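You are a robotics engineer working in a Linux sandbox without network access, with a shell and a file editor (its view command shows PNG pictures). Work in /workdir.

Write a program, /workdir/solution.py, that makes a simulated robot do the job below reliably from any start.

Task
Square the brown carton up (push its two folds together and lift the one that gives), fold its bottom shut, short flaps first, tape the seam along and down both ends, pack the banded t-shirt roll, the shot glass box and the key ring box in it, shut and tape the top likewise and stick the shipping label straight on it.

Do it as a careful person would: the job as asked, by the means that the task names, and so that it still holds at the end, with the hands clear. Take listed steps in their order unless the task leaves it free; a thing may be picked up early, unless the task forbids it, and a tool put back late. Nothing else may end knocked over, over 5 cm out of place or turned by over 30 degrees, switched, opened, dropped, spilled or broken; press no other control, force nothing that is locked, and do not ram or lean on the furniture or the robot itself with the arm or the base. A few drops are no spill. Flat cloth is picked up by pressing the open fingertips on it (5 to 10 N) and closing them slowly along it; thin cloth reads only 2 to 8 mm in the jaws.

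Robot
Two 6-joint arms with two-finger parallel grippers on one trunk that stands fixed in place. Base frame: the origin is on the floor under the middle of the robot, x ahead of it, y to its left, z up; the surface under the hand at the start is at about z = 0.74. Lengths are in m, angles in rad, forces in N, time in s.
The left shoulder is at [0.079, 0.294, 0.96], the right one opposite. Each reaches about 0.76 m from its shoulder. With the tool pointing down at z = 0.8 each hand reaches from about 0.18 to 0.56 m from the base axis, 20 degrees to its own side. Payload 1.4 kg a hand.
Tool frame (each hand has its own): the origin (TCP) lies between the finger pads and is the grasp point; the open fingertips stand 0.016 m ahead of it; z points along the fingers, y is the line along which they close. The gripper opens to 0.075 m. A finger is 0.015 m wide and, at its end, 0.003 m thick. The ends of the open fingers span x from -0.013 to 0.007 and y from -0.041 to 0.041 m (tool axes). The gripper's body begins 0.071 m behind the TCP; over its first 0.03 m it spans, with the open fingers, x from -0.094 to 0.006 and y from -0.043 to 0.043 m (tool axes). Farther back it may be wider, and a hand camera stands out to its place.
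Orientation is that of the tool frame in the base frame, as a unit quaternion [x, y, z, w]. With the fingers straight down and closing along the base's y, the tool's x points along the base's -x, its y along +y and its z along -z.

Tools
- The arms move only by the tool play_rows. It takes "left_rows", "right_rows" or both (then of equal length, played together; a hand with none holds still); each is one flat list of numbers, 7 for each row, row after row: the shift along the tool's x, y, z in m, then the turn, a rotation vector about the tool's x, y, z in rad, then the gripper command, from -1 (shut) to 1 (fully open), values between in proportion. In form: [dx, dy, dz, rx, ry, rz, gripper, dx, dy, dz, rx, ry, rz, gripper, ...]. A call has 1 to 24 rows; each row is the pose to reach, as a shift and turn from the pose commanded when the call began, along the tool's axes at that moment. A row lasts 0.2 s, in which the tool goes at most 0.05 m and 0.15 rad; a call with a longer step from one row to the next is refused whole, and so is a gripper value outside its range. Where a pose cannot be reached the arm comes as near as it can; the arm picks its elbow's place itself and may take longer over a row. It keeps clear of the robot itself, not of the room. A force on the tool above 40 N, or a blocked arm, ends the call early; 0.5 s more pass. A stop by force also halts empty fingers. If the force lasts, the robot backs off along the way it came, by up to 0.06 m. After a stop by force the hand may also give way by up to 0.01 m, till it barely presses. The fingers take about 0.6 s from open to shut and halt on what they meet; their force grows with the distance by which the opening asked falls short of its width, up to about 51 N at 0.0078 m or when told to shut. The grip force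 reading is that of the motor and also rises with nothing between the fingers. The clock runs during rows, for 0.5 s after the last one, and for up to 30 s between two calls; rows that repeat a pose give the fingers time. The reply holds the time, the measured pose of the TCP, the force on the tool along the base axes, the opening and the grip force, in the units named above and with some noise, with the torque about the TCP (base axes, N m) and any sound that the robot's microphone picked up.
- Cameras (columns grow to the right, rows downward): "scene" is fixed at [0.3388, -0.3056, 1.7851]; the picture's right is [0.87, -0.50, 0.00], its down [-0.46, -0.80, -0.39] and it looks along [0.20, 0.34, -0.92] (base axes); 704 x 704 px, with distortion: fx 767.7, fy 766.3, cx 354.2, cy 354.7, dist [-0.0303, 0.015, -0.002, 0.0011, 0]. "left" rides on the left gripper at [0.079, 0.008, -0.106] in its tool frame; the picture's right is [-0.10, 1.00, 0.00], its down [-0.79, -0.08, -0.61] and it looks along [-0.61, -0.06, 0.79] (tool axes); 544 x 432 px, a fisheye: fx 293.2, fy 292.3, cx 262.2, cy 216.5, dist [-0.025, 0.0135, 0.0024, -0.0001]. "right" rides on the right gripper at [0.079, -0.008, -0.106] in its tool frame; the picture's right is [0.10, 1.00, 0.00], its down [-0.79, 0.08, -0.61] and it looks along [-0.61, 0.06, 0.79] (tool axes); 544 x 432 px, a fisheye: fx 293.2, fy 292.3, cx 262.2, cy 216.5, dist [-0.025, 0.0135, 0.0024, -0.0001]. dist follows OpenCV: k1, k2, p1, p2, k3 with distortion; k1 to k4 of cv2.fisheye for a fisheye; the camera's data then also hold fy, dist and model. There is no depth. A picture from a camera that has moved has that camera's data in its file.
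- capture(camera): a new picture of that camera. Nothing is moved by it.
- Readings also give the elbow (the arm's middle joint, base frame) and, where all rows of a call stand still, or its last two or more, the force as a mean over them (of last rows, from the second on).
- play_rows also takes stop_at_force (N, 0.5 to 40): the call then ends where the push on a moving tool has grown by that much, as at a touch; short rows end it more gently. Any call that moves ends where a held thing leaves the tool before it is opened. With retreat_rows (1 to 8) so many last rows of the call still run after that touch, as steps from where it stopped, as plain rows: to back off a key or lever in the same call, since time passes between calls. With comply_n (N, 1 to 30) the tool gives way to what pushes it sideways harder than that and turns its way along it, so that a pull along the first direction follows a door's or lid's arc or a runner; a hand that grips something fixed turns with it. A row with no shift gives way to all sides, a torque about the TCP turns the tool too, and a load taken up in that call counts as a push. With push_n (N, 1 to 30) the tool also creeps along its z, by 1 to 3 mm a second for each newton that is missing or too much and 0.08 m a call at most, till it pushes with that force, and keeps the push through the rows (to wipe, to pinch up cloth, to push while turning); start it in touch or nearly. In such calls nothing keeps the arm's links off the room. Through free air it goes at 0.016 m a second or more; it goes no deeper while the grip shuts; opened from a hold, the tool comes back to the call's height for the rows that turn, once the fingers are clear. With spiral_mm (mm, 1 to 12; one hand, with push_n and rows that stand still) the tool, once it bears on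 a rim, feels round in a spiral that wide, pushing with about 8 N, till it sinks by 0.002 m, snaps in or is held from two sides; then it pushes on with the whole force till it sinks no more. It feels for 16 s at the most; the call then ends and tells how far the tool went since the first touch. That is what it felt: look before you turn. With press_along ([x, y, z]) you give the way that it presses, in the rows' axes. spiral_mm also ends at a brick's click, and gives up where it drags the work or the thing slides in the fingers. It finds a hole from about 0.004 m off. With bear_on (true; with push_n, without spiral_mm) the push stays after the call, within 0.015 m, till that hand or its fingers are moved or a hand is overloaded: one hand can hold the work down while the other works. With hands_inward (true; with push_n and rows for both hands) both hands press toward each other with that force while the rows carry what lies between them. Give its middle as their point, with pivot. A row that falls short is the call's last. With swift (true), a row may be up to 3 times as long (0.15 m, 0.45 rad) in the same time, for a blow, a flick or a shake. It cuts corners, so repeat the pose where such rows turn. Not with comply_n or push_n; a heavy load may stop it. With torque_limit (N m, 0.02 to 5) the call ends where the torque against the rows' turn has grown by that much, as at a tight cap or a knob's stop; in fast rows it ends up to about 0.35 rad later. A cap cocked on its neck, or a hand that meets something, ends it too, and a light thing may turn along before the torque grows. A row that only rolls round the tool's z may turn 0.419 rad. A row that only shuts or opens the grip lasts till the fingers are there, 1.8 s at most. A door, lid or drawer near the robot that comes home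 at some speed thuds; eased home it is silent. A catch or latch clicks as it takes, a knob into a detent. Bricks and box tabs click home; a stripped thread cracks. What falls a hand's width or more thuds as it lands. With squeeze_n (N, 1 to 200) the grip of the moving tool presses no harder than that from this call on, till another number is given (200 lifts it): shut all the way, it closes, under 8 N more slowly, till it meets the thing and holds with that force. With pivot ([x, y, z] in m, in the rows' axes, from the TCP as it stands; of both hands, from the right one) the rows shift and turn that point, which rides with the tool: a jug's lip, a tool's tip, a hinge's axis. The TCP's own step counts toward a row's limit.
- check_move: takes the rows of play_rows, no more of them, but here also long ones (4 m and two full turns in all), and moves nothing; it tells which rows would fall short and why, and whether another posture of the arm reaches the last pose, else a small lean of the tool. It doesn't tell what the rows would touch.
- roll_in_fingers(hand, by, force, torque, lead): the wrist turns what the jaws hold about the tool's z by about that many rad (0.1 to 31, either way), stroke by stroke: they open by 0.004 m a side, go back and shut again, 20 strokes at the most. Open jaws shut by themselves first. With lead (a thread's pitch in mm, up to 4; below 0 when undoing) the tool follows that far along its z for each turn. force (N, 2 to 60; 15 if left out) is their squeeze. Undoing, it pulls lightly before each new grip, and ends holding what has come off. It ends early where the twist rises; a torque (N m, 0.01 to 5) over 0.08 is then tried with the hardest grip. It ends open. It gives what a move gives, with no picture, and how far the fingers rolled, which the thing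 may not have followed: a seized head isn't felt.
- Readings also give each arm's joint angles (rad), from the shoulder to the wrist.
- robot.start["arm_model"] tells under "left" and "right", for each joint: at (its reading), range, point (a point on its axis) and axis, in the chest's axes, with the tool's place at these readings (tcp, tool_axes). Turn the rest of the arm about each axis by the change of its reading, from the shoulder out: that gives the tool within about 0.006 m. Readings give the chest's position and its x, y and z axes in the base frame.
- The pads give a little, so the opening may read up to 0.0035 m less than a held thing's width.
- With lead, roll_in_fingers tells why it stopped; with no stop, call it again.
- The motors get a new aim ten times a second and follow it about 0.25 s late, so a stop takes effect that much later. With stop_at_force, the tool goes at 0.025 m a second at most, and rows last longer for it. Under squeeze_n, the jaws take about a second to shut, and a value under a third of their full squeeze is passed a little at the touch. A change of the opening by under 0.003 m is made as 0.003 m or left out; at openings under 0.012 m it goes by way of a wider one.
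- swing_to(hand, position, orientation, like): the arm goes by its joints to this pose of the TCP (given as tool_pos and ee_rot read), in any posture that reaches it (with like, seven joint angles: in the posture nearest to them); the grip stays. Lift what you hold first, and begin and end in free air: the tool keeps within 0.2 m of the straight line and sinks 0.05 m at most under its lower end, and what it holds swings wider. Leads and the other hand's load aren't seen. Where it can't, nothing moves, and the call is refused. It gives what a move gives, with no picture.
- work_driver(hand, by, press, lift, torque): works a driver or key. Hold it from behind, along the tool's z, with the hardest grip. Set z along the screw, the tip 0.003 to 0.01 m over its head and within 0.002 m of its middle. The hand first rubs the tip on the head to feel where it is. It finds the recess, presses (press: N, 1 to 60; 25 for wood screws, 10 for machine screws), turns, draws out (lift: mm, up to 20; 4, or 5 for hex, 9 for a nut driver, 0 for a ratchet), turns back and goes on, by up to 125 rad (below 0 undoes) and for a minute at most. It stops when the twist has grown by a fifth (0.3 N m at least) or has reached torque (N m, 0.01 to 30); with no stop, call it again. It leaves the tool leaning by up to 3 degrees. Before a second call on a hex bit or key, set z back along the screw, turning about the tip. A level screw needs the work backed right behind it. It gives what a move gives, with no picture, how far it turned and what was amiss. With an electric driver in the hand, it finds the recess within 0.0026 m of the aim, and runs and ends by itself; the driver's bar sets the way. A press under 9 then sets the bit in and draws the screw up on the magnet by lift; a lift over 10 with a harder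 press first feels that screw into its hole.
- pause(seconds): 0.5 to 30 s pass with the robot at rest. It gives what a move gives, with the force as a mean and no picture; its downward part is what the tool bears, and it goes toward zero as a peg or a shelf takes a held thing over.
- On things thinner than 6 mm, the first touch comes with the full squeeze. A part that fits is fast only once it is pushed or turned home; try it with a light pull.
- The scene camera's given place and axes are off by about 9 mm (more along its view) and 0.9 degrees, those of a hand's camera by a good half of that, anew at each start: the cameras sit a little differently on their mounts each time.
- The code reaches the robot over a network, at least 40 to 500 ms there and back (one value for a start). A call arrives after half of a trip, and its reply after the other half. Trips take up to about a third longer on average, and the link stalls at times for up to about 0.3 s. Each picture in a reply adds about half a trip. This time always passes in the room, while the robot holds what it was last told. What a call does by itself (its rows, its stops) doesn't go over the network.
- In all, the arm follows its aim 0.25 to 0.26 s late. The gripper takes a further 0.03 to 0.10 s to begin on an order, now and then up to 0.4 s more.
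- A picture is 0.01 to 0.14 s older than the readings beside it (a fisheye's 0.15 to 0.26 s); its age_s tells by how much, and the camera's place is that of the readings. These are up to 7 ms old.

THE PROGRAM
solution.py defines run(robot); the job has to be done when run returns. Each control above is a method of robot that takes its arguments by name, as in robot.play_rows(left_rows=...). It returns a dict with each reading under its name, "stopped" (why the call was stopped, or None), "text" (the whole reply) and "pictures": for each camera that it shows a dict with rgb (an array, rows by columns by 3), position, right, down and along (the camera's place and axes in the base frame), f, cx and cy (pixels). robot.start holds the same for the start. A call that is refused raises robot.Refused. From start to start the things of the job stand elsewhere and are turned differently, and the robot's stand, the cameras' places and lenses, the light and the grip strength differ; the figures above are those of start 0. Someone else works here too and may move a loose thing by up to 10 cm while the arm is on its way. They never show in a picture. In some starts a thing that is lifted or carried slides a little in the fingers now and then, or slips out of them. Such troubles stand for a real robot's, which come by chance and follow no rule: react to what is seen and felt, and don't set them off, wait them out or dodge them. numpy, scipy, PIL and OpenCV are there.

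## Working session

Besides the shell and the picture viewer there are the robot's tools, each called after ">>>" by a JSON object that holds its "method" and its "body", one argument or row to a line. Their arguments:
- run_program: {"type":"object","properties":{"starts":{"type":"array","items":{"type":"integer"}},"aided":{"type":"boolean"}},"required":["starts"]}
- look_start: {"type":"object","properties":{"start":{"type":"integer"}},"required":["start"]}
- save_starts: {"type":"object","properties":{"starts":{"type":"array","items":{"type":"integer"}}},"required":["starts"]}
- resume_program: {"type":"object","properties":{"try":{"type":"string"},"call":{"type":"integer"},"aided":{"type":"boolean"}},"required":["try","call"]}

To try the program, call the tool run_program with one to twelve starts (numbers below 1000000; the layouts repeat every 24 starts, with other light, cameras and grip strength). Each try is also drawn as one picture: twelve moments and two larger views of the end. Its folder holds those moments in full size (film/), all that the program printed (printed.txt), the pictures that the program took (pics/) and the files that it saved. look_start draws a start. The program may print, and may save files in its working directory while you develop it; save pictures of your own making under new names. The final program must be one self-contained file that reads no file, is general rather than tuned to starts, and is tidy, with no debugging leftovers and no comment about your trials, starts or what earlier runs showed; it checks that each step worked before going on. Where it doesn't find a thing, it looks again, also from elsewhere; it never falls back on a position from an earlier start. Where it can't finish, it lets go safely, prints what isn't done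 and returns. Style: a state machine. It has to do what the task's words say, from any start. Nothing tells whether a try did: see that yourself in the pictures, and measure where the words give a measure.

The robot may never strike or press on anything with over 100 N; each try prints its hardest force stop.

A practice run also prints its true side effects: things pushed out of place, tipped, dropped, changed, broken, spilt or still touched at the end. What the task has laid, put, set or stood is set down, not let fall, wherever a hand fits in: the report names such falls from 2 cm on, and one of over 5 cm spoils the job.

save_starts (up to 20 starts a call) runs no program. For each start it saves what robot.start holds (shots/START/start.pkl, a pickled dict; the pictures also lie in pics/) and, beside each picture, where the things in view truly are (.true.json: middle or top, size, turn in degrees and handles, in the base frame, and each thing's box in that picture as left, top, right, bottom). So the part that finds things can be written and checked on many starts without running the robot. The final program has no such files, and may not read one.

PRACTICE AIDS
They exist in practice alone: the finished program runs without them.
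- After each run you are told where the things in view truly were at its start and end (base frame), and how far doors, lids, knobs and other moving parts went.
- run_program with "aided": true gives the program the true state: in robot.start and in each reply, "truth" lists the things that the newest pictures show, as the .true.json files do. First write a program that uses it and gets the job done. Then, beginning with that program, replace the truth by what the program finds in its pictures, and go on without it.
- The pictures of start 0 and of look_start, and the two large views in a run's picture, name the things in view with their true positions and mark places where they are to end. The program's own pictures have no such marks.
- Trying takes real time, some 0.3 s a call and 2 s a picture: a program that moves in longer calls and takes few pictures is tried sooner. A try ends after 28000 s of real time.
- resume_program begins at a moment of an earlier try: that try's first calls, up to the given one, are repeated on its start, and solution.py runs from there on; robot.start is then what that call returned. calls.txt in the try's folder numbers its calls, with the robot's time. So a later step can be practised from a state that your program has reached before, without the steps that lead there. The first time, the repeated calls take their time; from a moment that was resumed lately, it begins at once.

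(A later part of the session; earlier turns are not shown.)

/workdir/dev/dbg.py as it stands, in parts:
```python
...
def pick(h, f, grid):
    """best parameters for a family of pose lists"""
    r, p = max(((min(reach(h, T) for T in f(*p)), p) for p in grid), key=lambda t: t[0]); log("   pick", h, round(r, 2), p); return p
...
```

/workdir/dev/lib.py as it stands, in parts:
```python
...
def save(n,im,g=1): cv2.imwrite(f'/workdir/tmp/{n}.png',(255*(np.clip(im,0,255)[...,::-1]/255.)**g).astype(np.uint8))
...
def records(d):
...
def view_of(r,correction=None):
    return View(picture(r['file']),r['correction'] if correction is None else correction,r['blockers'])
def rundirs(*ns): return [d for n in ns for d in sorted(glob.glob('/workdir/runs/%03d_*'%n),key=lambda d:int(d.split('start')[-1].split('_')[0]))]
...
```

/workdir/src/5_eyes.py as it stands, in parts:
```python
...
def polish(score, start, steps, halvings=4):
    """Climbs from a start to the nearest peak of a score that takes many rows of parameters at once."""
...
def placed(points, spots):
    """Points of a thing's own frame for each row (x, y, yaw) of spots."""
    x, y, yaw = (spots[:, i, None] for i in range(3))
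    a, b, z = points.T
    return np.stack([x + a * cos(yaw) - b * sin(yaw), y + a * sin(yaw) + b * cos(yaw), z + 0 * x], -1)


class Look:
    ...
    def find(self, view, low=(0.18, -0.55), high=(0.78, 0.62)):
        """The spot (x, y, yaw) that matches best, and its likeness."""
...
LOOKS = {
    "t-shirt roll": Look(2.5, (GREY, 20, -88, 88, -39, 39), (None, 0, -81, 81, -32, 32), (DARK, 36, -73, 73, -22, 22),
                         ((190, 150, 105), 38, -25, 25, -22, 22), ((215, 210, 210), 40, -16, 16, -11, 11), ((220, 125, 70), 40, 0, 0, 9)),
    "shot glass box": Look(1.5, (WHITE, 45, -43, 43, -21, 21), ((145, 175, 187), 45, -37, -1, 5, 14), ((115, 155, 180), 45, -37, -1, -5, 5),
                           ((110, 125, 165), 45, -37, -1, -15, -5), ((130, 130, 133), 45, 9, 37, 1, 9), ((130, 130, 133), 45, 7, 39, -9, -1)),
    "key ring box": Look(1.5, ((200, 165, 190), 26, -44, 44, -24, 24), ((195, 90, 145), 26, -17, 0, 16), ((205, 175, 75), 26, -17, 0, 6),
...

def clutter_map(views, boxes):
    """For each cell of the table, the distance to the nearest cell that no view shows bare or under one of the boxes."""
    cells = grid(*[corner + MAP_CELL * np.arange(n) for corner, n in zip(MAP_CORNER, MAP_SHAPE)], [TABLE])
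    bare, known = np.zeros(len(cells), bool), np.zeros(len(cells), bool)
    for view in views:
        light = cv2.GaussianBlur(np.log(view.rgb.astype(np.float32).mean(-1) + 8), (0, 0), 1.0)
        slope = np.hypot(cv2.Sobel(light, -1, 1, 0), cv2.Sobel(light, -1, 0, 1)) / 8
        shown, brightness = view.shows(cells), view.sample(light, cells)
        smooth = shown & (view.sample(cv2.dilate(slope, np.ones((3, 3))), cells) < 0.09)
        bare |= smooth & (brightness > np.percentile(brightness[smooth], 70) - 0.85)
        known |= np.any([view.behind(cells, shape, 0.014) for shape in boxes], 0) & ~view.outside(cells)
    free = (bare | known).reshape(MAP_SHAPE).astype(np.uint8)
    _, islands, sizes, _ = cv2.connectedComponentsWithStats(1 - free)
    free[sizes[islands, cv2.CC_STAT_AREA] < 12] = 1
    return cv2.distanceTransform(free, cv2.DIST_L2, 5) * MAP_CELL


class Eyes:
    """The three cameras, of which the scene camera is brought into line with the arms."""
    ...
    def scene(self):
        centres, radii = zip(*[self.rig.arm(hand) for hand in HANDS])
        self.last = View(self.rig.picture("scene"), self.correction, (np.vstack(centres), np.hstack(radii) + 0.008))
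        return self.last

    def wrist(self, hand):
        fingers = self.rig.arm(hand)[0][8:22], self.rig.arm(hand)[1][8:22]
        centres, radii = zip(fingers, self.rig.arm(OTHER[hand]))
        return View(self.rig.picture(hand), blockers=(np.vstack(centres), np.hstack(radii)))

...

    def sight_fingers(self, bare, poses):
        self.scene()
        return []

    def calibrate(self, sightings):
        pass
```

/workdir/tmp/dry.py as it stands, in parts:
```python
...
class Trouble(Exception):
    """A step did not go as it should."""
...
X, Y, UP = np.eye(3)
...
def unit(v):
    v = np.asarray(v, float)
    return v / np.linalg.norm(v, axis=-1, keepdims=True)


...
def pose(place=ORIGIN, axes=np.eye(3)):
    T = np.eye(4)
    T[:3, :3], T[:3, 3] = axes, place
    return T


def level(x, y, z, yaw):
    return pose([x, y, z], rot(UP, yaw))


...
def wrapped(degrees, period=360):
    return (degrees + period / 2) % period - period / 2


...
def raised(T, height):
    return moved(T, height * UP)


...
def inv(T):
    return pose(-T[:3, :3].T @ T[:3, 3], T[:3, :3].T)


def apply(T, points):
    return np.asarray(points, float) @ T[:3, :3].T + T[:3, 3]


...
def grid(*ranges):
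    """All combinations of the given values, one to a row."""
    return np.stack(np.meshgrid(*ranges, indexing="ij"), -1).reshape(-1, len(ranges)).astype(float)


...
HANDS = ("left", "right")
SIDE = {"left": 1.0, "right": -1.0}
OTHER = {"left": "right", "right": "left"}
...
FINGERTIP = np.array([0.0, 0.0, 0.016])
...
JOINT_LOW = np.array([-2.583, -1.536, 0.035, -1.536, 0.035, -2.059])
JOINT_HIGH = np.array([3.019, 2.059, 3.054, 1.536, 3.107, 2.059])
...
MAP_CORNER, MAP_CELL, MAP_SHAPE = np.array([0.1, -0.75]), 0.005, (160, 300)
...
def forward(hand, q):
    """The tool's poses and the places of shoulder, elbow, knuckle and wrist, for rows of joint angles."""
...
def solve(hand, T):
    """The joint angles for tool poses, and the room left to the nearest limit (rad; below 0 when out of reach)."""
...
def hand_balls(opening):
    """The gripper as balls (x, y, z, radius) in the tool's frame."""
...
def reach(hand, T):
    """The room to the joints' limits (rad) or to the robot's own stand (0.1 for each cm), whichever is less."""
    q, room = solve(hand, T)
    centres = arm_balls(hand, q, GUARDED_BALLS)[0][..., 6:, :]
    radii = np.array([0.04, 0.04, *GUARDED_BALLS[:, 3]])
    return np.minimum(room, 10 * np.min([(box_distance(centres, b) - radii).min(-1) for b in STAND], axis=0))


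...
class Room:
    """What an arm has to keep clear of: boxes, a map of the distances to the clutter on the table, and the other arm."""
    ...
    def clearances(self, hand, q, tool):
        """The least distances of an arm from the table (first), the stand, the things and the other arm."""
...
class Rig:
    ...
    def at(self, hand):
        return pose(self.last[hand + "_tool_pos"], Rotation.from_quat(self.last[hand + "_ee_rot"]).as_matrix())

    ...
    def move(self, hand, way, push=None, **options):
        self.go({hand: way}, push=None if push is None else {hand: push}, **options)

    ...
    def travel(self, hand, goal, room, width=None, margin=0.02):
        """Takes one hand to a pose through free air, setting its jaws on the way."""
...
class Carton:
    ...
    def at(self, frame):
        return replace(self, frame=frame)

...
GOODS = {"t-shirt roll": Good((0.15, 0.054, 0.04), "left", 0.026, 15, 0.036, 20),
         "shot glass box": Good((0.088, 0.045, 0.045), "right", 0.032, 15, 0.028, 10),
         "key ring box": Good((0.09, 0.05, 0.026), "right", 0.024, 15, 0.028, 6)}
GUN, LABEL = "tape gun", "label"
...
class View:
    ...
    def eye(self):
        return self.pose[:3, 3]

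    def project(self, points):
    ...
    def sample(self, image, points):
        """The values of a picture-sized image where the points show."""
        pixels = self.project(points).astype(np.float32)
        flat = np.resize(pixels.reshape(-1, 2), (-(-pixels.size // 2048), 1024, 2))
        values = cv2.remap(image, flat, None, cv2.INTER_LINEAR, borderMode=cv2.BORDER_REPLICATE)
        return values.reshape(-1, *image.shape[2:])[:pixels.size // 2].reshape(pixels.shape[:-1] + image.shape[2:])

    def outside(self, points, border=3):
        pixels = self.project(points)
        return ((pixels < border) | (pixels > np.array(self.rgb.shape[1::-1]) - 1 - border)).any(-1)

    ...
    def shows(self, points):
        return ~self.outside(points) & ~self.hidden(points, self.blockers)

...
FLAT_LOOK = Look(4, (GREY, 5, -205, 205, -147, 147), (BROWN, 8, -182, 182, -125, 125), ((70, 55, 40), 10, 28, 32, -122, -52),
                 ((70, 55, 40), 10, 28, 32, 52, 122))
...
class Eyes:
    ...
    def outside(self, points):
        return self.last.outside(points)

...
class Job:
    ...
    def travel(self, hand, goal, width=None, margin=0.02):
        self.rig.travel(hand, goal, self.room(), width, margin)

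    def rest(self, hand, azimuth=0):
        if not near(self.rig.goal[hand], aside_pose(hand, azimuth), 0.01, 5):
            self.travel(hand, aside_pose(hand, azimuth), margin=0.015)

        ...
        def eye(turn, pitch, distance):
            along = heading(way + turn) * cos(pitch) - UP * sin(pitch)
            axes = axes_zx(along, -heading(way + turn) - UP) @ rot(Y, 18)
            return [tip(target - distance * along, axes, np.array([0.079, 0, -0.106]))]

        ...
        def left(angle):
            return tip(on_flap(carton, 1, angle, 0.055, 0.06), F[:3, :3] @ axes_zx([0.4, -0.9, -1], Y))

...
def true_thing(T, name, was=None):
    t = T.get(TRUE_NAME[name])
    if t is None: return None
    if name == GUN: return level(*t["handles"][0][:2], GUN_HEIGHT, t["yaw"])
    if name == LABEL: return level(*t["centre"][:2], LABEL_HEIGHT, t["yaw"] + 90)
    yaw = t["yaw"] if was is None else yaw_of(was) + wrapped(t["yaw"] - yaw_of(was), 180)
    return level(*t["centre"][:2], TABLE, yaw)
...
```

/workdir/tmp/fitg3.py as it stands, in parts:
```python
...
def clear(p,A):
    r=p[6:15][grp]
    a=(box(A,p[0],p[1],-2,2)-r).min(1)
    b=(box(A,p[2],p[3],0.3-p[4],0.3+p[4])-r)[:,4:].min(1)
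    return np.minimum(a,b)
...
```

View /workdir/tmp/a.png

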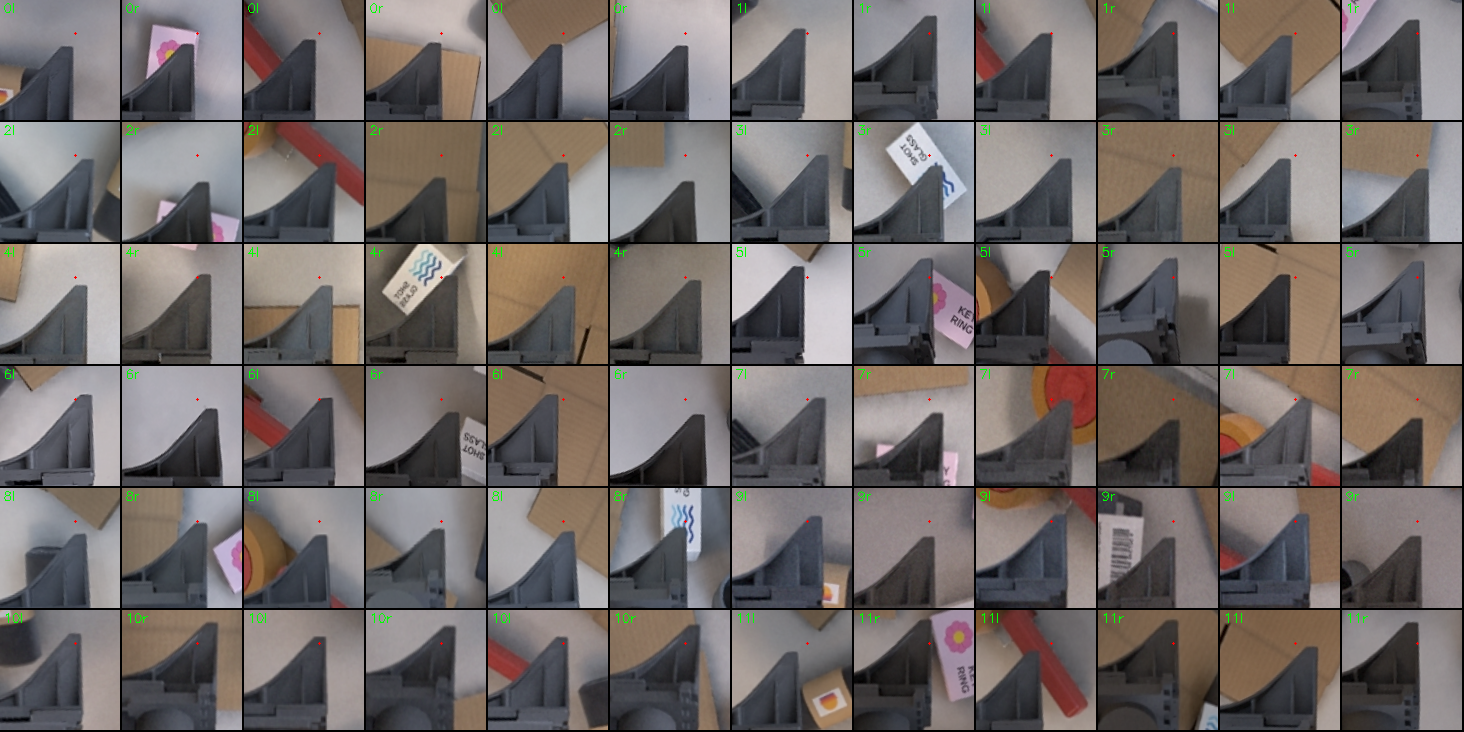

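View /workdir/tmp/b.png

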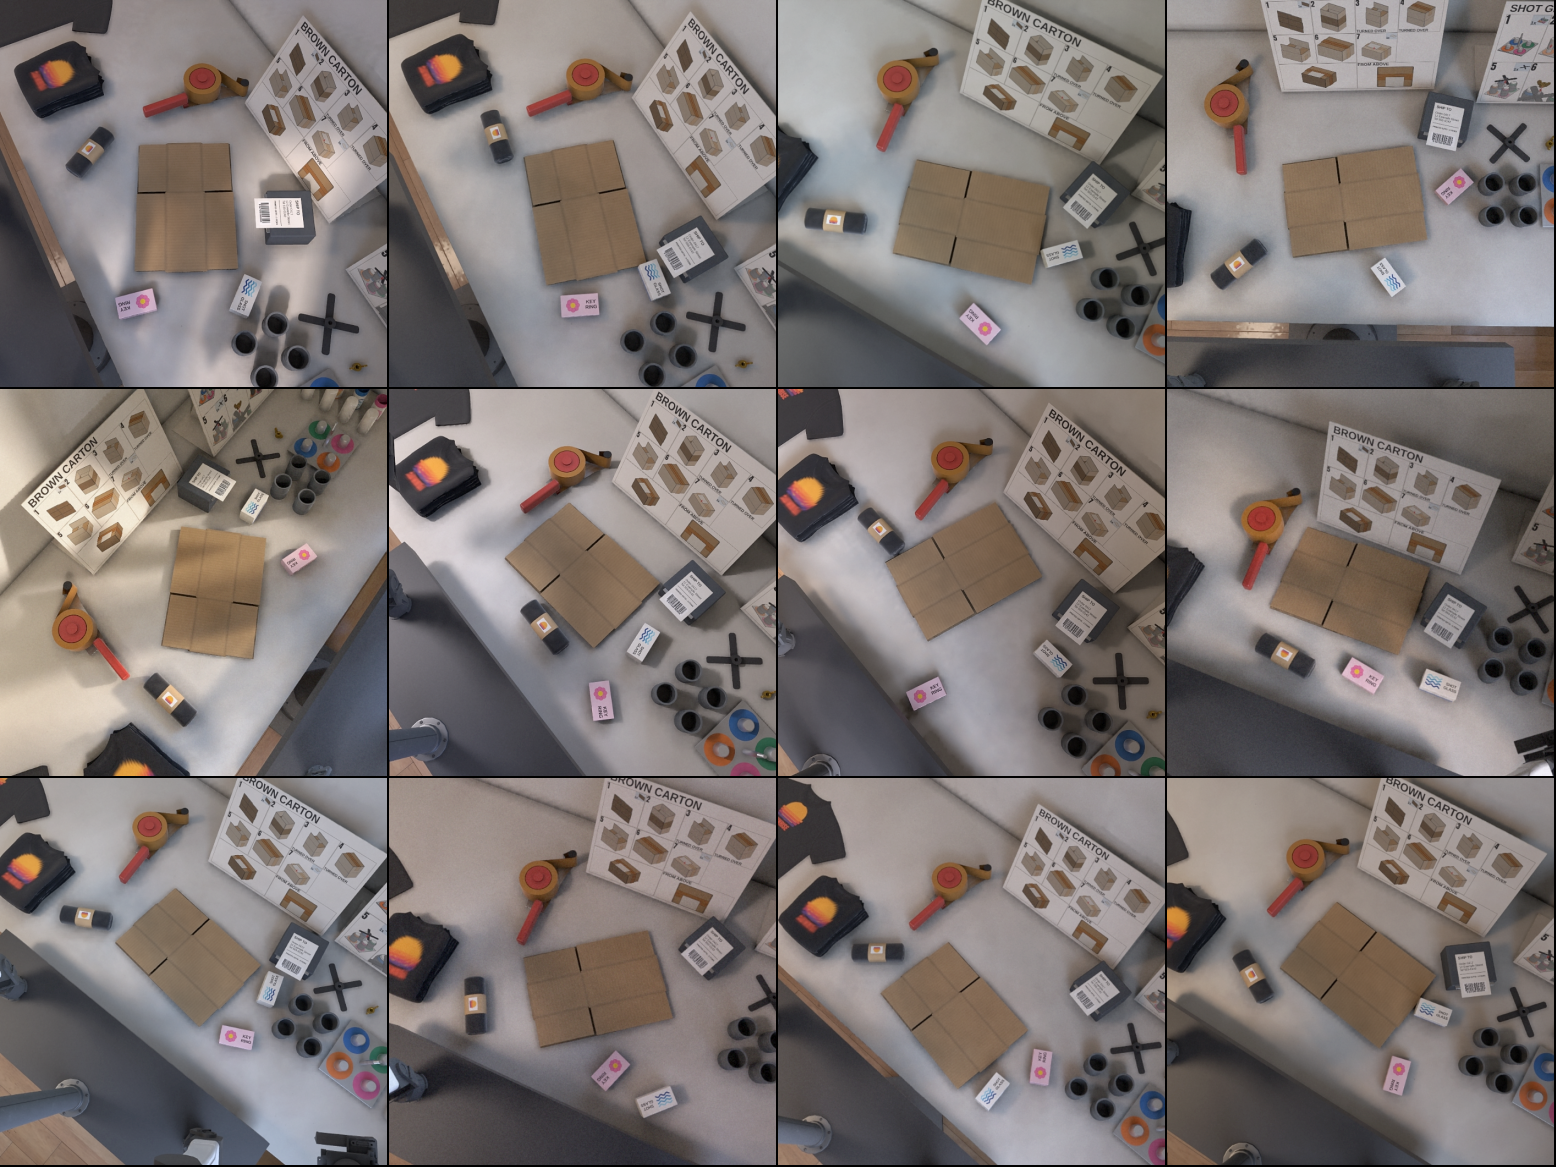

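```bash
cd /workdir; python3 - <<'E'
s=open('src/5_eyes.py').read()
old=s[s.index('    def sight_fingers'):]
new='''    def sight_fingers(self, bare, poses):
        view = self.scene()
        return [sighting for hand in poses if (sighting := find_fingertip(view, bare, self.rig.at(hand)))]

    def calibrate(self, sightings):
        """Moves the scene camera as little as will bring the fingertips to the pixels where they were seen."""
        view, (places, pixels) = self.last, map(np.array, zip(*sightings))

        def misses(change):
            view.pose = view.given @ pose(change[:3] * [0.006, 0.006, 0.012], Rotation.from_rotvec(0.009 * change[3:]).as_matrix())
            return (view.project(places) - pixels) / view.focal * np.linalg.norm(places - view.eye, axis=1, keepdims=True)

        def residuals(change):
            off = misses(change).ravel() / 0.003
            return np.concatenate([off / (1 + (off / 2) ** 2) ** 0.25, change])

        if np.sum(np.linalg.norm(misses(least_squares(residuals, np.zeros(6)).x), axis=1) < 0.01) < 4:
            raise Trouble("the fingertips are not seen where they can be")
        self.correction = inv(view.given) @ view.pose


'''
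s=s.replace(old,new)
s=s.replace('def clutter_map','''def rim(corners, spacing):
    """Points along an open line of corners in a plane, and the normals to their left."""
    points, normals = [], []
    for a, b in zip(corners, corners[1:]):
        n = max(1, round(np.linalg.norm(b - a) / spacing))
        points += [a + (i + 0.5) / n * (b - a) for i in range(n)]
        normals += [unit([a[1] - b[1], b[0] - a[0]])] * n
    return np.array(points), np.array(normals)


FINGER_OUTLINE = np.array([(-48, -48), (-36, -38), (-24, -25), (-14, -12), (-5.5, 0), (5.5, 0), (6, -45)]) / 1000


def find_fingertip(view, bare, tool):
    """The place of the shut fingertips as read and the pixel where they show, against the picture without them."""
    change = view.tones - bare.tones
    change = np.minimum(np.linalg.norm(change - np.median(change, (0, 1)), axis=-1), 1.2)
    plane = tool @ pose(FINGERTIP, np.column_stack([X, UP, -Y]))
    points, normals = rim(FINGER_OUTLINE, 0.002)
    weights = 1 + 2 * (points[:, 1] > -0.012)

    def contrast(spots):
        outer, inner = (view.sample(change, apply(plane, placed(np.pad(points + d * normals, ((0, 0), (0, 1))), spots))) for d in (0.002, -0.002))
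        return (inner - outer) @ weights / weights.sum()

    spots = grid(*[np.arange(-0.046, 0.047, 0.002)] * 2, (-4, 0, 4))
    (x, z, _), score = polish(contrast, spots[np.argmax(contrast(spots))], (0.001, 0.001, 2), 3)
    note(round(score,2), np.round([x*1000,z*1000,_],1))
    return (plane[:3, 3], view.project(apply(plane, [x, z, 0]))) if score > 0.2 else None


def clutter_map''')
open('src/5_eyes.py','w').write(s)
E
cat >> dev/lib.py <<'E'
def true_camera(v,T,report=False):
    """correction of the scene camera from things with truth"""
    P,U=[],[]
    for n in (*GOODS,LABEL):
        t=true_thing(T,n)
        if t is None: continue
        sp,l=LOOKS[n].find(v,t[:2,3]-0.04,t[:2,3]+0.04)
        if l>0.75:
            z=np.median(LOOKS[n].points[:,2]); P.append([*t[:2,3],z]); U.append(v.project([sp[0],sp[1],z]))
    P,U=np.array(P),np.array(U); keep=v.pose
    def res(c):
        v.pose=v.given@pose(c[:3]*[0.006,0.006,0.012],Rotation.from_rotvec(0.009*c[3:]).as_matrix())
        return np.concatenate([((v.project(P)-U)/0.6).ravel(),c])
    r=res(least_squares(res,np.zeros(6)).x); C=inv(v.given)@v.pose; v.pose=keep
    if report: print('   true cam',len(P),'px rms %.2f'%(0.6*np.sqrt((r[:-6]**2).mean())),r[-6:])
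    return C
def on_level(v,px,z):
    p=np.array([0.4,0,z])
    for _ in range(8):
        J=np.column_stack([(v.project(p+1e-4*e)-v.project(p))/1e-4 for e in (X,Y)]); p[:2]+=np.linalg.solve(J,px-v.project(p))
    return p
E
cat > tmp/v4.py <<'E'
exec(open('/workdir/dev/lib.py').read())
N=[]
def note(*a): N.append(a)
ims=[];avg=[];ERR=[]
for d in rundirs(68):
    R=[r for r in records(d) if r['kind']=='view'][:4]; bare=view_of(R[0]); T=dict(R[0]['T']); T.update({t['name']:t for t in json.load(open('shots/%s/pics/000_scene.true.json'%d.split('start')[1]))['things']})
    C=true_camera(bare,T); true=view_of(R[0],C); S=[]; out=[]; N.clear()
    for r in R[1:]:
        v=view_of(r)
        for h in HANDS:
            s=find_fingertip(v,bare,r['at'][h]); S.append(s); e=on_level(true,s[1],s[0][2])-s[0]; out.append('%s(%3.0f %3.0f)'%(h[0],*(1000*e[:2]))); ERR.append(e[:2]*1000)
            x,z,a=N[-1][1]; g=np.arange(-0.06,0.06,0.0004); pl=r['at'][h]@pose(FINGERTIP,np.column_stack([X,UP,-Y]))@level(x/1000,z/1000,0,a)
            avg.append(v.sample(v.rgb,apply(pl,grid(g[::-1]-0.026,g-0.015,[0])[:,[1,0,2]]).reshape(300,300,3)))
    e=Eyes(None); e.last=v; e.calibrate(S); cal=view_of(R[0],e.correction)
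    pts=np.array([[0.3,0.3,0.76],[0.3,-0.25,0.76],[0.4,0,0.85],[0.6,0.3,0.77],[0.65,-0.2,0.815]])
    print(d.split('start')[1],'minscore',min(n[0] for n in N),*out,'| cal err',*['(%2.0f %2.0f)'%tuple(1000*(on_level(cal,true.project(p),p[2])-p)[:2]) for p in pts])
ERR=np.array(ERR).reshape(-1,6,2); print(ERR.mean(0).T, ERR.std(0).T)
m=np.median(avg,0); m=cv2.resize(m,None,fx=2,fy=2)
for p in FINGER_OUTLINE: cv2.circle(m,(int((p[0]+0.075)/0.0002),int((0.034-p[1])/0.0002)),2,(255,0,0),-1)
save('a',m*1.3)
E
python3 tmp/v4.py
```

```text
0 minscore 0.36 l( -0   1) r( -4  -0) l( -2  -2) r( -8   5) l( -1   2) r( -5  -0) | cal err ( 3  1) ( 2 -2) ( 3 -0) ( 4  1) ( 4 -2)
1 minscore 0.61 l(  6  -6) r( 10 -11) l(  1  -7) r(  3  -6) l(  4  -1) r(  5  -3) | cal err (-5  7) (-4  6) (-4  6) (-4  7) (-5  6)
2 minscore 0.46 l(  7  -9) r(-11   1) l(  1  -8) r( -8  -2) l(  6   4) r(-11  -2) | cal err (-4  2) ( 9 -3) ( 4  2) (-1  9) (11  5)
3 minscore 0.46 l( -2   1) r( -6   2) l( -3   1) r( -4   2) l( -1   2) r( -7  -0) | cal err ( 2 -3) ( 7 -2) ( 4 -2) ( 1 -1) ( 6  1)
4 minscore 0.54 l( -2  -2) r( -0   1) l( -3  -3) r( -2   2) l( -3  -1) r( -2   3) | cal err ( 1  2) ( 2 -1) ( 2 -0) ( 3  2) ( 4 -1)
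5 minscore 0.49 l(  3  -6) r(  5  -3) l( -1  -4) r(  3   2) l(  2   1) r(  4  -0) | cal err (-3  5) (-5  1) (-3  2) (-1  3) (-3 -0)
6 minscore 0.52 l( -4   2) r(-12   1) l( -5   4) r( -8  -3) l( -4  -0) r(-11  -4) | cal err ( 5 -5) (13 -0) ( 8 -0) ( 3  0) (10  4)
7 minscore 0.42 l(  5  -7) r(  2  -1) l(  0  -9) r( -0   1) l( 26  46) r( -1  -2) | cal err (-4  5) (-3 -0) (-2  2) (-1  6) ( 1  1)
8 minscore 0.49 l( -3   3) r(  4  -8) l( -1   3) r(  1  -6) l( -1   2) r(  0  -2) | cal err ( 3 -2) ( 2  4) ( 1  1) (-0 -2) (-2  3)
9 minscore 0.5 l(-25  35) r( -0  -0) l( -1  -3) r( -1  -0) l( -0  -2) r( -3   2) | cal err ( 2  1) ( 1 -0) ( 2  0) ( 3  1) ( 3 -1)
10 minscore 0.52 l( -1  -1) r(  7 -10) l( -3   0) r(  1  -8) l( -3   1) r(  2  -8) | cal err ( 2  3) ( 0  7) ( 0  4) (-0  1) (-3  5)
11 minscore 0.47 l( -6   3) r(  5  -9) l( -6   1) r( -1  -5) l( -7   3) r( -0  -2) | cal err ( 7  0) ( 3  4) ( 4  2) ( 5 -2) ( 1  1)
[[-1.759 -0.053 -1.756 -1.947  1.282 -2.33 ]
 [ 1.194 -3.163 -2.247 -1.623  4.667 -1.642]] [[ 7.891  6.677  1.955  4.002  8.026  5.005]
 [10.779  4.868  3.969  3.795 12.493  2.544]]
```

View /workdir/tmp/a.png

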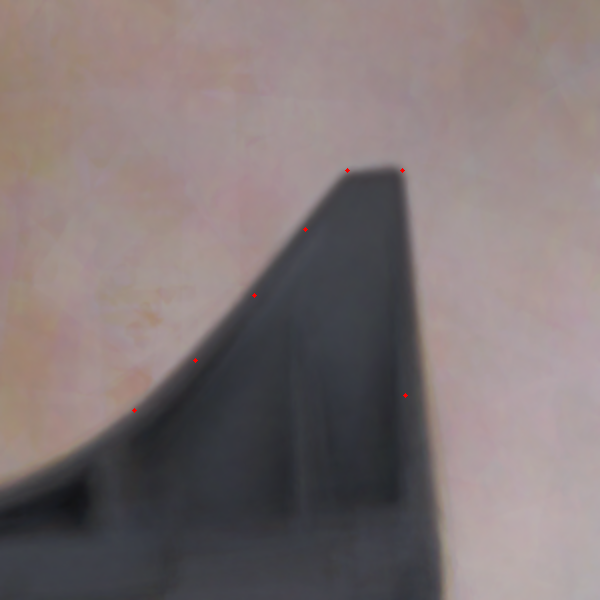

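```bash
cd /workdir; sed -i 's/^FINGER_OUTLINE = .*/FINGER_OUTLINE = np.array([(-52, -43), (-38, -33), (-5.5, 0), (5.5, 0), (5.5, -45)]) \/ 1000/' src/5_eyes.py; python3 tmp/v4.py | cut -c1-110
cat > dev/x_arm.py <<'E'
def hand_camera(hand):
    s = SIDE[hand]; al = unit([-0.6088, -0.0606 * s, 0.791]); ri = unit([-0.1 * s, 0.995, 0.0]); ri = unit(ri - (ri @ al) * al)
    return pose([0.079, 0.008 * s, -0.106], np.column_stack([ri, np.cross(al, ri), al]))
def postures(hand, n, seed):
    dice = np.random.default_rng(seed)
    q = dice.uniform(np.maximum(JOINT_LOW + 0.15, [-0.6, -1.0, 0.6, -2, 0, -2]), np.minimum(JOINT_HIGH - 0.15, [1.3, 1.5, 2.8, 2, 3, 2]), (60000, 6))
    T = forward(hand, q)[0]; C = T @ hand_camera(hand)
    d = np.array([0.46, 0.03, 0.75]) - C[:, :3, 3]; local = np.einsum("nij,ni->nj", C[:, :3, :3], unit(d))
    clear = Room([], np.zeros(MAP_SHAPE)).clearances(hand, q, hand_balls(0.075)).min(-1)
    ok = (local @ unit([0, -0.3, 1]) > 0.9) & (clear > 0.04) & (reach(hand, T) > 0.12) & (C[:, 2, 3] > 0.97) & (T[:, 0, 3] < 0.6) & (T[:, 0, 3] > 0.22) & (T[:, 2, 3] < 1.12) & (T[:, 2, 2] < 0.1) & (SIDE[hand] * T[:, 1, 3] > -0.12)
    q, T = q[ok], T[ok]; pick = [0]
    while len(pick) < n: pick.append(int(np.argmax(np.linalg.norm((q[:, None] - q[pick]) * [1.5, 1.5, 1.5, 1, 1, 0.6], axis=-1).min(1))))
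    return T[pick]
def survey(self):
    for hand in HANDS:
        self.rest(OTHER[hand], 55)
        for k, T in enumerate(postures(hand, 26, 1)):
            try: self.travel(hand, T, 0.0, 0.015)
            except Trouble as t: note(t); continue
            if k % 4 == 0: self.rig.move(hand, [raised(T, 0.03), T])
            self.eyes.wrist(hand)
            if abs(unit(T[:3, 3] - self.eyes.last.eye) @ T[:3, 1]) > 0.8: self.eyes.scene()
        self.rest(hand, 55)
    self.eyes.scene()
Job.survey = survey
E
cat > tmp/t.py <<'E'
exec(open('/workdir/dev/lib.py').read())
class Job: pass
exec(open('dev/x_arm.py').read())
for h in HANDS: q=solve(h,postures(h,26,1))[0]; print(q.min(0),q.max(0),q.std(0))
E
python3 tmp/t.py; dev/build dev/x_arm.py
```

```text
0 minscore 0.5 l(  0   2) r( -4   1) l( -1  -0) r( -8   4) l( -1   3) r( -5  -0) | cal err ( 3 -1) ( 3 -2) ( 3
1 minscore 0.71 l(  6  -5) r(  9 -10) l(  1  -6) r(  3  -5) l(  4  -0) r(  4  -2) | cal err (-5  6) (-4  5) (-
2 minscore 0.47 l(  7  -8) r(-11   2) l(  1  -7) r( -8  -2) l(  5   3) r(-11  -2) | cal err (-4  1) ( 9 -3) ( 
3 minscore 0.5 l( -2   2) r( -6   3) l( -2   2) r( -4   2) l( -3   2) r( -8   0) | cal err ( 2 -5) ( 7 -3) ( 4
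4 minscore 0.6 l( -2  -2) r(  0   0) l( -3  -3) r( -2   1) l( -3  -2) r( -2   1) | cal err ( 1  3) ( 2  0) ( 2
5 minscore 0.58 l(  3  -4) r(  5  -2) l( -1  -4) r(  3   2) l(  2   2) r(  3   0) | cal err (-3  4) (-4  0) (-
6 minscore 0.67 l( -3   3) r(-12   1) l( -4   5) r( -8  -3) l( -5  -0) r(-12  -3) | cal err ( 5 -5) (13 -1) ( 
7 minscore 0.55 l(  5  -6) r(  2  -1) l(  1  -8) r( -0  -1) l( 25  46) r( -1  -2) | cal err (-5  5) (-2 -0) (-
8 minscore 0.52 l( -2   4) r(  4  -8) l( -1   4) r(  1  -6) l( -1   3) r( -0  -2) | cal err ( 3 -2) ( 2  4) ( 
9 minscore 0.51 l(-25  35) r(  0  -1) l( -1  -2) r( -1  -1) l( -0  -1) r( -2   1) | cal err ( 3  1) ( 1  0) ( 
10 minscore 0.54 l( -0   0) r(  7 -10) l( -2   2) r(  1  -7) l( -2   2) r(  2  -7) | cal err ( 2  1) ( 0  6) (
11 minscore 0.5 l( -6   4) r(  4  -9) l( -5   2) r( -1  -5) l( -8   3) r( -1  -2) | cal err ( 7 -1) ( 3  4) ( 
[[-1.603 -0.321 -1.465 -2.062  1.117 -2.852]
 [ 2.041 -2.83  -1.529 -1.745  5.035 -1.406]] [[ 7.983  6.627  1.987  4.006  8.082  5.058]
 [10.645  4.683  4.16   3.441 12.453  2.071]]
[-0.527 -0.872  0.657 -0.777  0.192 -1.891] [1.156 0.941 2.754 1.378 2.677 1.899] [0.555 0.496 0.624 0.636 0.653 1.533]
[-0.527 -0.872  0.72  -0.777  0.192 -1.891] [1.156 0.941 2.754 1.383 2.677 1.863] [0.573 0.523 0.62  0.633 0.682 1.394]
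```

>>> {"method": "run_program", "body": {
  "starts": [2,6,10],
  "aided": true
}}

```text
start 2: the program ran to its end; ended at 307 s after 162 calls; force stops 0; side effects: none; picture: runs/069_start2/film.png
truly, at the start (base frame, m): banded t-shirt roll middle [0.31, 0.284, 0.76], turned -67.0 degrees; brown carton inside top [0.416, 0.046, 0.818], turned -74.0 degrees; shot glass box middle [0.509, -0.247, 0.762], turned 134.0 degrees; key ring box middle [0.267, -0.152, 0.753], turned 75.0 degrees; shipping label middle [0.649, -0.244, 0.815], turned -104.0 degrees; brown carton left bottom flap middle [0.369, 0.064, 0.748], turned to 0.0 degrees (shut 90.0, open 0.0); silicone wrap middle [0.422, -0.448, 0.772], turned -90.0 degrees; brown carton front bottom flap middle [0.374, 0.034, 0.742], turned to 0.0 degrees (shut 90.0, open 0.0); brown carton left wall middle [0.45, 0.088, 0.748], turned to 2.0 degrees (shut 90.0, open 0.0); oven rack middle [0.482, -0.59, 0.799], turned -90.0 degrees; white shot glass middle [0.417, -0.726, 0.78], turned -90.0 degrees; silicone wrap middle [0.422, -0.365, 0.772], turned -90.0 degrees; silicone wrap middle [0.505, -0.448, 0.772], turned -90.0 degrees; brown carton left top flap middle [0.532, 0.112, 0.748], turned to 0.0 degrees (shut 90.0, open 0.0); brown carton front top flap middle [0.544, 0.084, 0.742], turned to 0.0 degrees (shut 90.0, open 0.0); silicone wrap middle [0.505, -0.365, 0.772], turned -90.0 degrees
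truly, at the end (base frame, m): banded t-shirt roll middle [0.31, 0.284, 0.76], turned -67.0 degrees; brown carton inside top [0.416, 0.046, 0.818], turned -74.0 degrees; shot glass box middle [0.509, -0.247, 0.762], turned 134.0 degrees; key ring box middle [0.267, -0.152, 0.753], turned 75.0 degrees; shipping label middle [0.649, -0.244, 0.815], turned -104.0 degrees; folded printed t-shirt middle [0.338, 0.516, 0.792], turned -90.0 degrees; folded printed t-shirt middle [0.344, 0.51, 0.771], turned -89.0 degrees; folded printed t-shirt middle [0.347, 0.514, 0.75], turned -91.0 degrees; silicone wrap middle [0.422, -0.448, 0.772], turned -90.0 degrees; silicone wrap middle [0.422, -0.365, 0.772], turned -90.0 degrees; white shot glass middle [0.417, -0.726, 0.78], turned -90.0 degrees; oven rack middle [0.482, -0.59, 0.799], turned -90.0 degrees; silicone wrap middle [0.505, -0.448, 0.772], turned -90.0 degrees; silicone wrap middle [0.505, -0.365, 0.772], turned -90.0 degrees
truly, parts that move: brown carton left bottom flap turns from 90 (shut) to 0 (open) degrees: 0 at the start, 0 to 0 on the way, 0 at the end; brown carton front bottom flap turns from 90 (shut) to 0 (open) degrees: 0 at the start, 0 to 0 on the way, 0 at the end; brown carton left wall turns from 90 (shut) to 0 (open) degrees: 2 at the start, 2 to 2 on the way, 2 at the end; brown carton left top flap turns from 90 (shut) to 0 (open) degrees: 0 at the start, 0 to 0 on the way, 0 at the end; brown carton front top flap turns from 90 (shut) to 0 (open) degrees: 0 at the start, 0 to 0 on the way, 0 at the end; brown carton back bottom flap turns from 90 (shut) to 0 (open) degrees: 0 at the start, 0 to 0 on the way, 0 at the end; brown carton right bottom flap turns from 90 (shut) to 0 (open) degrees: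 -0 at the start, -0 to -0 on the way, -0 at the end; brown carton back wall turns from 90 (shut) to 0 (open) degrees: 178 at the start, 178 to 178 on the way, 178 at the end

start 6: the program ran to its end; ended at 299 s after 162 calls; force stops 0; side effects: none; picture: runs/069_start6/film.png
truly, at the start (base frame, m): brown carton middle [0.447, 0.187, 0.742], turned -12.0 degrees; banded t-shirt roll middle [0.422, 0.402, 0.76], turned -89.0 degrees; brown carton inside top [0.438, 0.143, 0.818], turned -12.0 degrees; shot glass box middle [0.529, -0.164, 0.762], turned 93.0 degrees; key ring box middle [0.233, -0.015, 0.753], turned -16.0 degrees; shipping label middle [0.644, -0.137, 0.815], turned -82.0 degrees; brown carton left wall middle [0.418, 0.193, 0.748], turned to 2.0 degrees (shut 90.0, open 0.0); brown carton left top flap middle [0.436, 0.276, 0.748], turned to 0.0 degrees (shut 90.0, open 0.0); brown carton left bottom flap middle [0.4, 0.111, 0.748], turned to 0.0 degrees (shut 90.0, open 0.0); silicone wrap middle [0.422, -0.348, 0.772], turned -90.0 degrees; brown carton front top flap middle [0.466, 0.274, 0.742], turned to 0.0 degrees (shut 90.0, open 0.0); brown carton front bottom flap middle [0.428, 0.1, 0.742], turned to 0.0 degrees (shut 90.0, open 0.0); silicone wrap middle [0.422, -0.265, 0.772], turned -90.0 degrees; oven rack middle [0.482, -0.49, 0.799], turned -90.0 degrees; white shot glass middle [0.417, -0.626, 0.78], turned -90.0 degrees; silicone wrap middle [0.505, -0.348, 0.772], turned -90.0 degrees
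truly, at the end (base frame, m): banded t-shirt roll middle [0.422, 0.402, 0.76], turned -89.0 degrees; brown carton inside top [0.438, 0.143, 0.818], turned -12.0 degrees; shot glass box middle [0.529, -0.164, 0.762], turned 93.0 degrees; key ring box middle [0.233, -0.015, 0.753], turned -16.0 degrees; shipping label middle [0.644, -0.137, 0.815], turned -82.0 degrees; folded printed t-shirt middle [0.338, 0.616, 0.792], turned -90.0 degrees; folded printed t-shirt middle [0.344, 0.61, 0.771], turned -89.0 degrees; folded printed t-shirt middle [0.347, 0.614, 0.75], turned -91.0 degrees; white shot glass middle [0.417, -0.626, 0.78], turned -90.0 degrees; silicone wrap middle [0.422, -0.348, 0.772], turned -90.0 degrees; oven rack middle [0.482, -0.49, 0.799], turned -90.0 degrees; silicone wrap middle [0.422, -0.265, 0.772], turned -90.0 degrees; brown carton left top flap middle [0.436, 0.276, 0.748], turned to 0.0 degrees (shut 90.0, open 0.0); silicone wrap middle [0.505, -0.348, 0.772], turned -90.0 degrees; brown carton front top flap middle [0.466, 0.274, 0.742], turned to 0.0 degrees (shut 90.0, open 0.0); white shot glass middle [0.563, -0.626, 0.78], turned -90.0 degrees
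truly, parts that move: brown carton left wall turns from 90 (shut) to 0 (open) degrees: 2 at the start, 2 to 2 on the way, 2 at the end; brown carton left top flap turns from 90 (shut) to 0 (open) degrees: 0 at the start, 0 to 0 on the way, 0 at the end; brown carton left bottom flap turns from 90 (shut) to 0 (open) degrees: 0 at the start, 0 to 0 on the way, 0 at the end; brown carton front top flap turns from 90 (shut) to 0 (open) degrees: 0 at the start, 0 to 0 on the way, 0 at the end; brown carton front bottom flap turns from 90 (shut) to 0 (open) degrees: 0 at the start, 0 to 0 on the way, 0 at the end; brown carton back wall turns from 90 (shut) to 0 (open) degrees: 178 at the start, 178 to 178 on the way, 178 at the end; brown carton back top flap turns from 90 (shut) to 0 (open) degrees: 0 at the start, 0 to 0 on the way, 0 at the end; brown carton back bottom flap turns from 90 (shut) to 0 (open) degrees: 0 at the start, 0 to 0 on the way, 0 at the end

start 10: the program ran to its end; ended at 328 s after 157 calls; force stops 0; side effects: none; picture: runs/069_start10/film.png
truly, at the start (base frame, m): banded t-shirt roll middle [0.409, 0.26, 0.76], turned 131.0 degrees; brown carton inside top [0.39, 0.058, 0.818], turned -99.0 degrees; shot glass box middle [0.322, -0.252, 0.762], turned 1.0 degrees; key ring box middle [0.458, -0.309, 0.753], turned 31.0 degrees; shipping label middle [0.699, -0.296, 0.815], turned -103.0 degrees; brown carton left bottom flap middle [0.355, 0.094, 0.748], turned to 0.0 degrees (shut 90.0, open 0.0); brown carton front bottom flap middle [0.346, 0.065, 0.742], turned to 0.0 degrees (shut 90.0, open 0.0); brown carton back bottom flap middle [0.321, -0.083, 0.751], turned to 0.0 degrees (shut 90.0, open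 0.0); brown carton left wall middle [0.439, 0.08, 0.748], turned to 2.0 degrees (shut 90.0, open 0.0); brown carton back wall middle [0.409, -0.097, 0.751], turned to 178.0 degrees (shut 90.0, open 0.0); brown carton back top flap middle [0.497, -0.112, 0.751], turned to 0.0 degrees (shut 90.0, open 0.0); brown carton left top flap middle [0.522, 0.066, 0.748], turned to 0.0 degrees (shut 90.0, open 0.0); brown carton front top flap middle [0.521, 0.036, 0.742], turned to 0.0 degrees (shut 90.0, open 0.0); silicone wrap middle [0.472, -0.415, 0.772], turned -90.0 degrees; silicone wrap middle [0.555, -0.415, 0.772], turned -90.0 degrees; silicone wrap middle [0.472, -0.498, 0.772], turned -90.0 degrees
truly, at the end (base frame, m): banded t-shirt roll middle [0.409, 0.26, 0.76], turned 131.0 degrees; brown carton inside top [0.39, 0.058, 0.818], turned -99.0 degrees; shot glass box middle [0.322, -0.252, 0.762], turned 1.0 degrees; key ring box middle [0.458, -0.309, 0.753], turned 31.0 degrees; shipping label middle [0.699, -0.296, 0.815], turned -103.0 degrees; folded printed t-shirt middle [0.388, 0.466, 0.792], turned -90.0 degrees; folded printed t-shirt middle [0.394, 0.46, 0.771], turned -89.0 degrees; folded printed t-shirt middle [0.397, 0.464, 0.75], turned -91.0 degrees; silicone wrap middle [0.472, -0.498, 0.772], turned -90.0 degrees; silicone wrap middle [0.472, -0.415, 0.772], turned -90.0 degrees; silicone wrap middle [0.555, -0.498, 0.772], turned -90.0 degrees; silicone wrap middle [0.555, -0.415, 0.772], turned -90.0 degrees; oven rack middle [0.532, -0.64, 0.799], turned -90.0 degrees
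truly, parts that move: brown carton left bottom flap turns from 90 (shut) to 0 (open) degrees: 0 at the start, 0 to 0 on the way, 0 at the end; brown carton front bottom flap turns from 90 (shut) to 0 (open) degrees: 0 at the start, 0 to 0 on the way, 0 at the end; brown carton back bottom flap turns from 90 (shut) to 0 (open) degrees: 0 at the start, 0 to 0 on the way, 0 at the end; brown carton left wall turns from 90 (shut) to 0 (open) degrees: 2 at the start, 2 to 2 on the way, 2 at the end; brown carton back wall turns from 90 (shut) to 0 (open) degrees: 178 at the start, 178 to 178 on the way, 178 at the end; brown carton back top flap turns from 90 (shut) to 0 (open) degrees: 0 at the start, 0 to 0 on the way, 0 at the end; brown carton left top flap turns from 90 (shut) to 0 (open) degrees: 0 at the start, 0 to 0 on the way, 0 at the end; brown carton front top flap turns from 90 (shut) to 0 (open) degrees: 0 at the start, 0 to 0 on the way, 0 at the end
```

```bash
cd /workdir; cat > tmp/v5.py <<'E'
exec(open('/workdir/dev/lib.py').read())
def note(*a): pass
d=rundirs(69)[int(sys.argv[1])]; s=d.split('start')[1]
R=[r for r in records(d) if r['kind']=='view']; bare=view_of(R[0]); T=dict(R[0]['T']); T.update({t['name']:t for t in json.load(open('shots/%s/pics/000_scene.true.json'%s))['things']})
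C=true_camera(bare,T,True); bare=view_of(R[0],C)
L=dict(LOOKS); L['flat']=FLAT_LOOK
spots={n:(L[n].find(bare,(0.25,-0.15),(0.6,0.3)) if n=='flat' else L[n].find(bare))[0] for n in L}; print(spots)
out=[]
for r in R:
    if r['camera']=='scene':
        if r is R[0]: continue
        v=view_of(r,C)
        for h in HANDS:
            if r['opening'][h]<0.005 and r['at'][h][0,3]>0.25 and abs(unit(r['at'][h][:3,3]-v.eye)@r['at'][h][:3,1])>0.8 and not v.outside(r['at'][h][:3,3],40):
                f=find_fingertip(v,bare,r['at'][h])
                if f: out.append(dict(kind='tip',h=h,at=r['at'][h],px=f[1],eye=v.eye,point=on_level(v,f[1],f[0][2])))
        continue
    v=view_of(r); h=r['camera']; tones0=v.tones; good={}
    for it in range(2):
        P,U=[],[]; good={}
        for n,sp in spots.items():
            pts=placed(L[n].points,sp[None])[0]
            if n=='flat' or v.shows(pts).mean()<0.8: continue
            w=0.06 if it==0 else 0.02
            f,l=L[n].find(v,sp[:2]-w,sp[:2]+w)
            if l>0.6 and abs(wrapped(f[2]-sp[2],180 if 'roll' in n else 360))<20:
                if abs(wrapped(f[2]-sp[2]))>90: f[2]+=180
                k=np.array([[-0.03,0,0],[0.03,0,0]])+np.median(L[n].points,0); P+=list(placed(k,sp[None])[0]); U+=list(v.project(placed(k,f[None])[0])); good[n]=l
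        if len(good)<2: break
        def setc(c): v.pose=v.given@pose(c[:3]*0.01,Rotation.from_rotvec(0.04*c[3:]).as_matrix())
        def res(c): setc(c); return np.concatenate([((v.project(np.array(P))-U)/1.5).ravel(),c])
        c=least_squares(res,np.zeros(6),loss='soft_l1').x; setc(c)
    if len(good)<2: print(r['n'],h,'few',good); continue
    use=list(good)+['flat']; pts={n:placed(L[n].points,spots[n][None])[0] for n in use}; sh={n:v.shows(pts[n])&~v.outside(pts[n],12) for n in use}
    want={n:bare.sample(bare.tones,pts[n][sh[n]]) for n in use if sh[n].sum()>50}
    v.tones=cv2.GaussianBlur(tones0,(0,0),1.0)
    def res2(c):
        setc(c); o=[]
        for n in want:
            a=v.sample(v.tones,pts[n][sh[n]]); b=want[n]; o.append(((a-a.mean(0))-(b-b.mean(0))).ravel())
        return np.concatenate(o)
    def jac(c): return np.column_stack([(res2(c+0.04*e)-res2(c-0.04*e))/0.08 for e in np.eye(6)])
    f=least_squares(res2,c,jac,loss='soft_l1',f_scale=0.2,max_nfev=25); setc(f.x)
    cov=np.linalg.inv(f.jac.T@f.jac)*0.2**2*10
    print(r['n'],h,len(good),'d',10*f.x[:3],'rot',np.degrees(0.04*f.x[3:]),'sd',np.sqrt(np.diag(cov))[[0,3]]*[10,2.3],flush=True)
    out.append(dict(kind='cam',h=h,at=r['at'][h],given=v.given,true=v.pose,n=len(good),c=f.x,cov=cov,file=r['file']))
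pickle.dump(out,open('tmp/arm_%s.pkl'%s,'wb'))
E
(python3 tmp/v5.py 0 > tmp/o0.txt 2>&1 & python3 tmp/v5.py 1 > tmp/o1.txt 2>&1; wait); python3 tmp/v5.py 2 > tmp/o2.txt 2>&1; cut -c1-110 tmp/o0.txt | head -40
```

```text
   true cam 4 px rms 0.23 [ 0.154 -0.559  1.659  0.847  0.28   1.175]
{'t-shirt roll': array([  0.31 ,   0.284, 112.75 ]), 'shot glass box': array([  0.508,  -0.247, 133.25 ]), 'ke
17 left few {'t-shirt roll': 0.803137481212616}
20 left few {}
23 left few {}
26 left 4 d [  4.466 -12.279  14.651] rot [-0.025 -4.066  2.787] sd [0.729 0.087]
30 left 3 d [-13.752   2.585  10.937] rot [ 1.177  4.114 -0.904] sd [1.727 0.119]
32 left few {'shot glass box': 0.6688846945762634}
35 left few {'label': 0.7506437301635742}
39 left few {'t-shirt roll': 0.7478049993515015}
42 left few {}
44 left 2 d [-18.301 -18.946   8.88 ] rot [-2.214 -2.13  -4.135] sd [1.62  0.176]
47 left 2 d [-4.075  2.743 14.307] rot [ 1.301  3.318 -1.498] sd [1.327 0.129]
49 left 2 d [-9.225  4.573  8.349] rot [ 1.646  1.098 -1.923] sd [1.096 0.09 ]
53 left 4 d [-4.101 11.433 14.005] rot [0.924 4.043 1.862] sd [0.909 0.142]
55 left 3 d [11.266 -0.008 -2.614] rot [ 4.422 -1.336 -0.204] sd [1.497 0.157]
57 left 2 d [-3.286 -3.627 12.499] rot [-0.867 -0.875 -2.311] sd [2.109 0.139]
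59 left 2 d [  4.8   -14.315   2.163] rot [ 1.202 -4.921  0.507] sd [1.322 0.212]
63 left 2 d [-12.358   8.739   7.731] rot [1.057 4.416 0.02 ] sd [1.474 0.159]
65 left few {'tape gun': 0.7247287034988403}
67 left few {}
69 left few {'tape gun': 0.9069328308105469}
72 left 3 d [ 4.006 10.466 11.395] rot [1.986 3.432 3.056] sd [0.481 0.164]
74 left 2 d [-3.964  8.794  2.821] rot [ 2.569  0.045 -2.235] sd [0.754 0.152]
77 left few {}
79 left few {}
82 left few {}
85 left 2 d [ -1.763 -16.556  10.098] rot [-1.398 -3.827  0.678] sd [1.539 0.169]
90 right 2 d [14.342  9.118 -4.221] rot [ 0.788 -3.707  0.416] sd [1.463 0.163]
93 right few {'key ring box': 0.9187762141227722}
95 right few {'shot glass box': 0.6901583075523376}
98 right 5 d [21.732 16.023  2.856] rot [ 0.292 -5.207  5.039] sd [0.531 0.062]
102 right 4 d [-3.482  9.211 -9.501] rot [0.885 2.088 2.271] sd [1.002 0.073]
104 right 2 d [-0.755 10.357  3.152] rot [0.506 1.449 2.438] sd [1.067 0.179]
107 right 3 d [ 10.084 -13.958 -13.112] rot [-3.04  -3.79   2.183] sd [0.763 0.123]
111 right 2 d [10.783  3.945 -6.4  ] rot [ 0.971 -0.975  6.805] sd [1.463 0.16 ]
114 right few {'key ring box': 0.9060268402099609}
116 right few {'tape gun': 0.7293179035186768}
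119 right few {}
121 right few {'key ring box': 0.9078740477561951}
```

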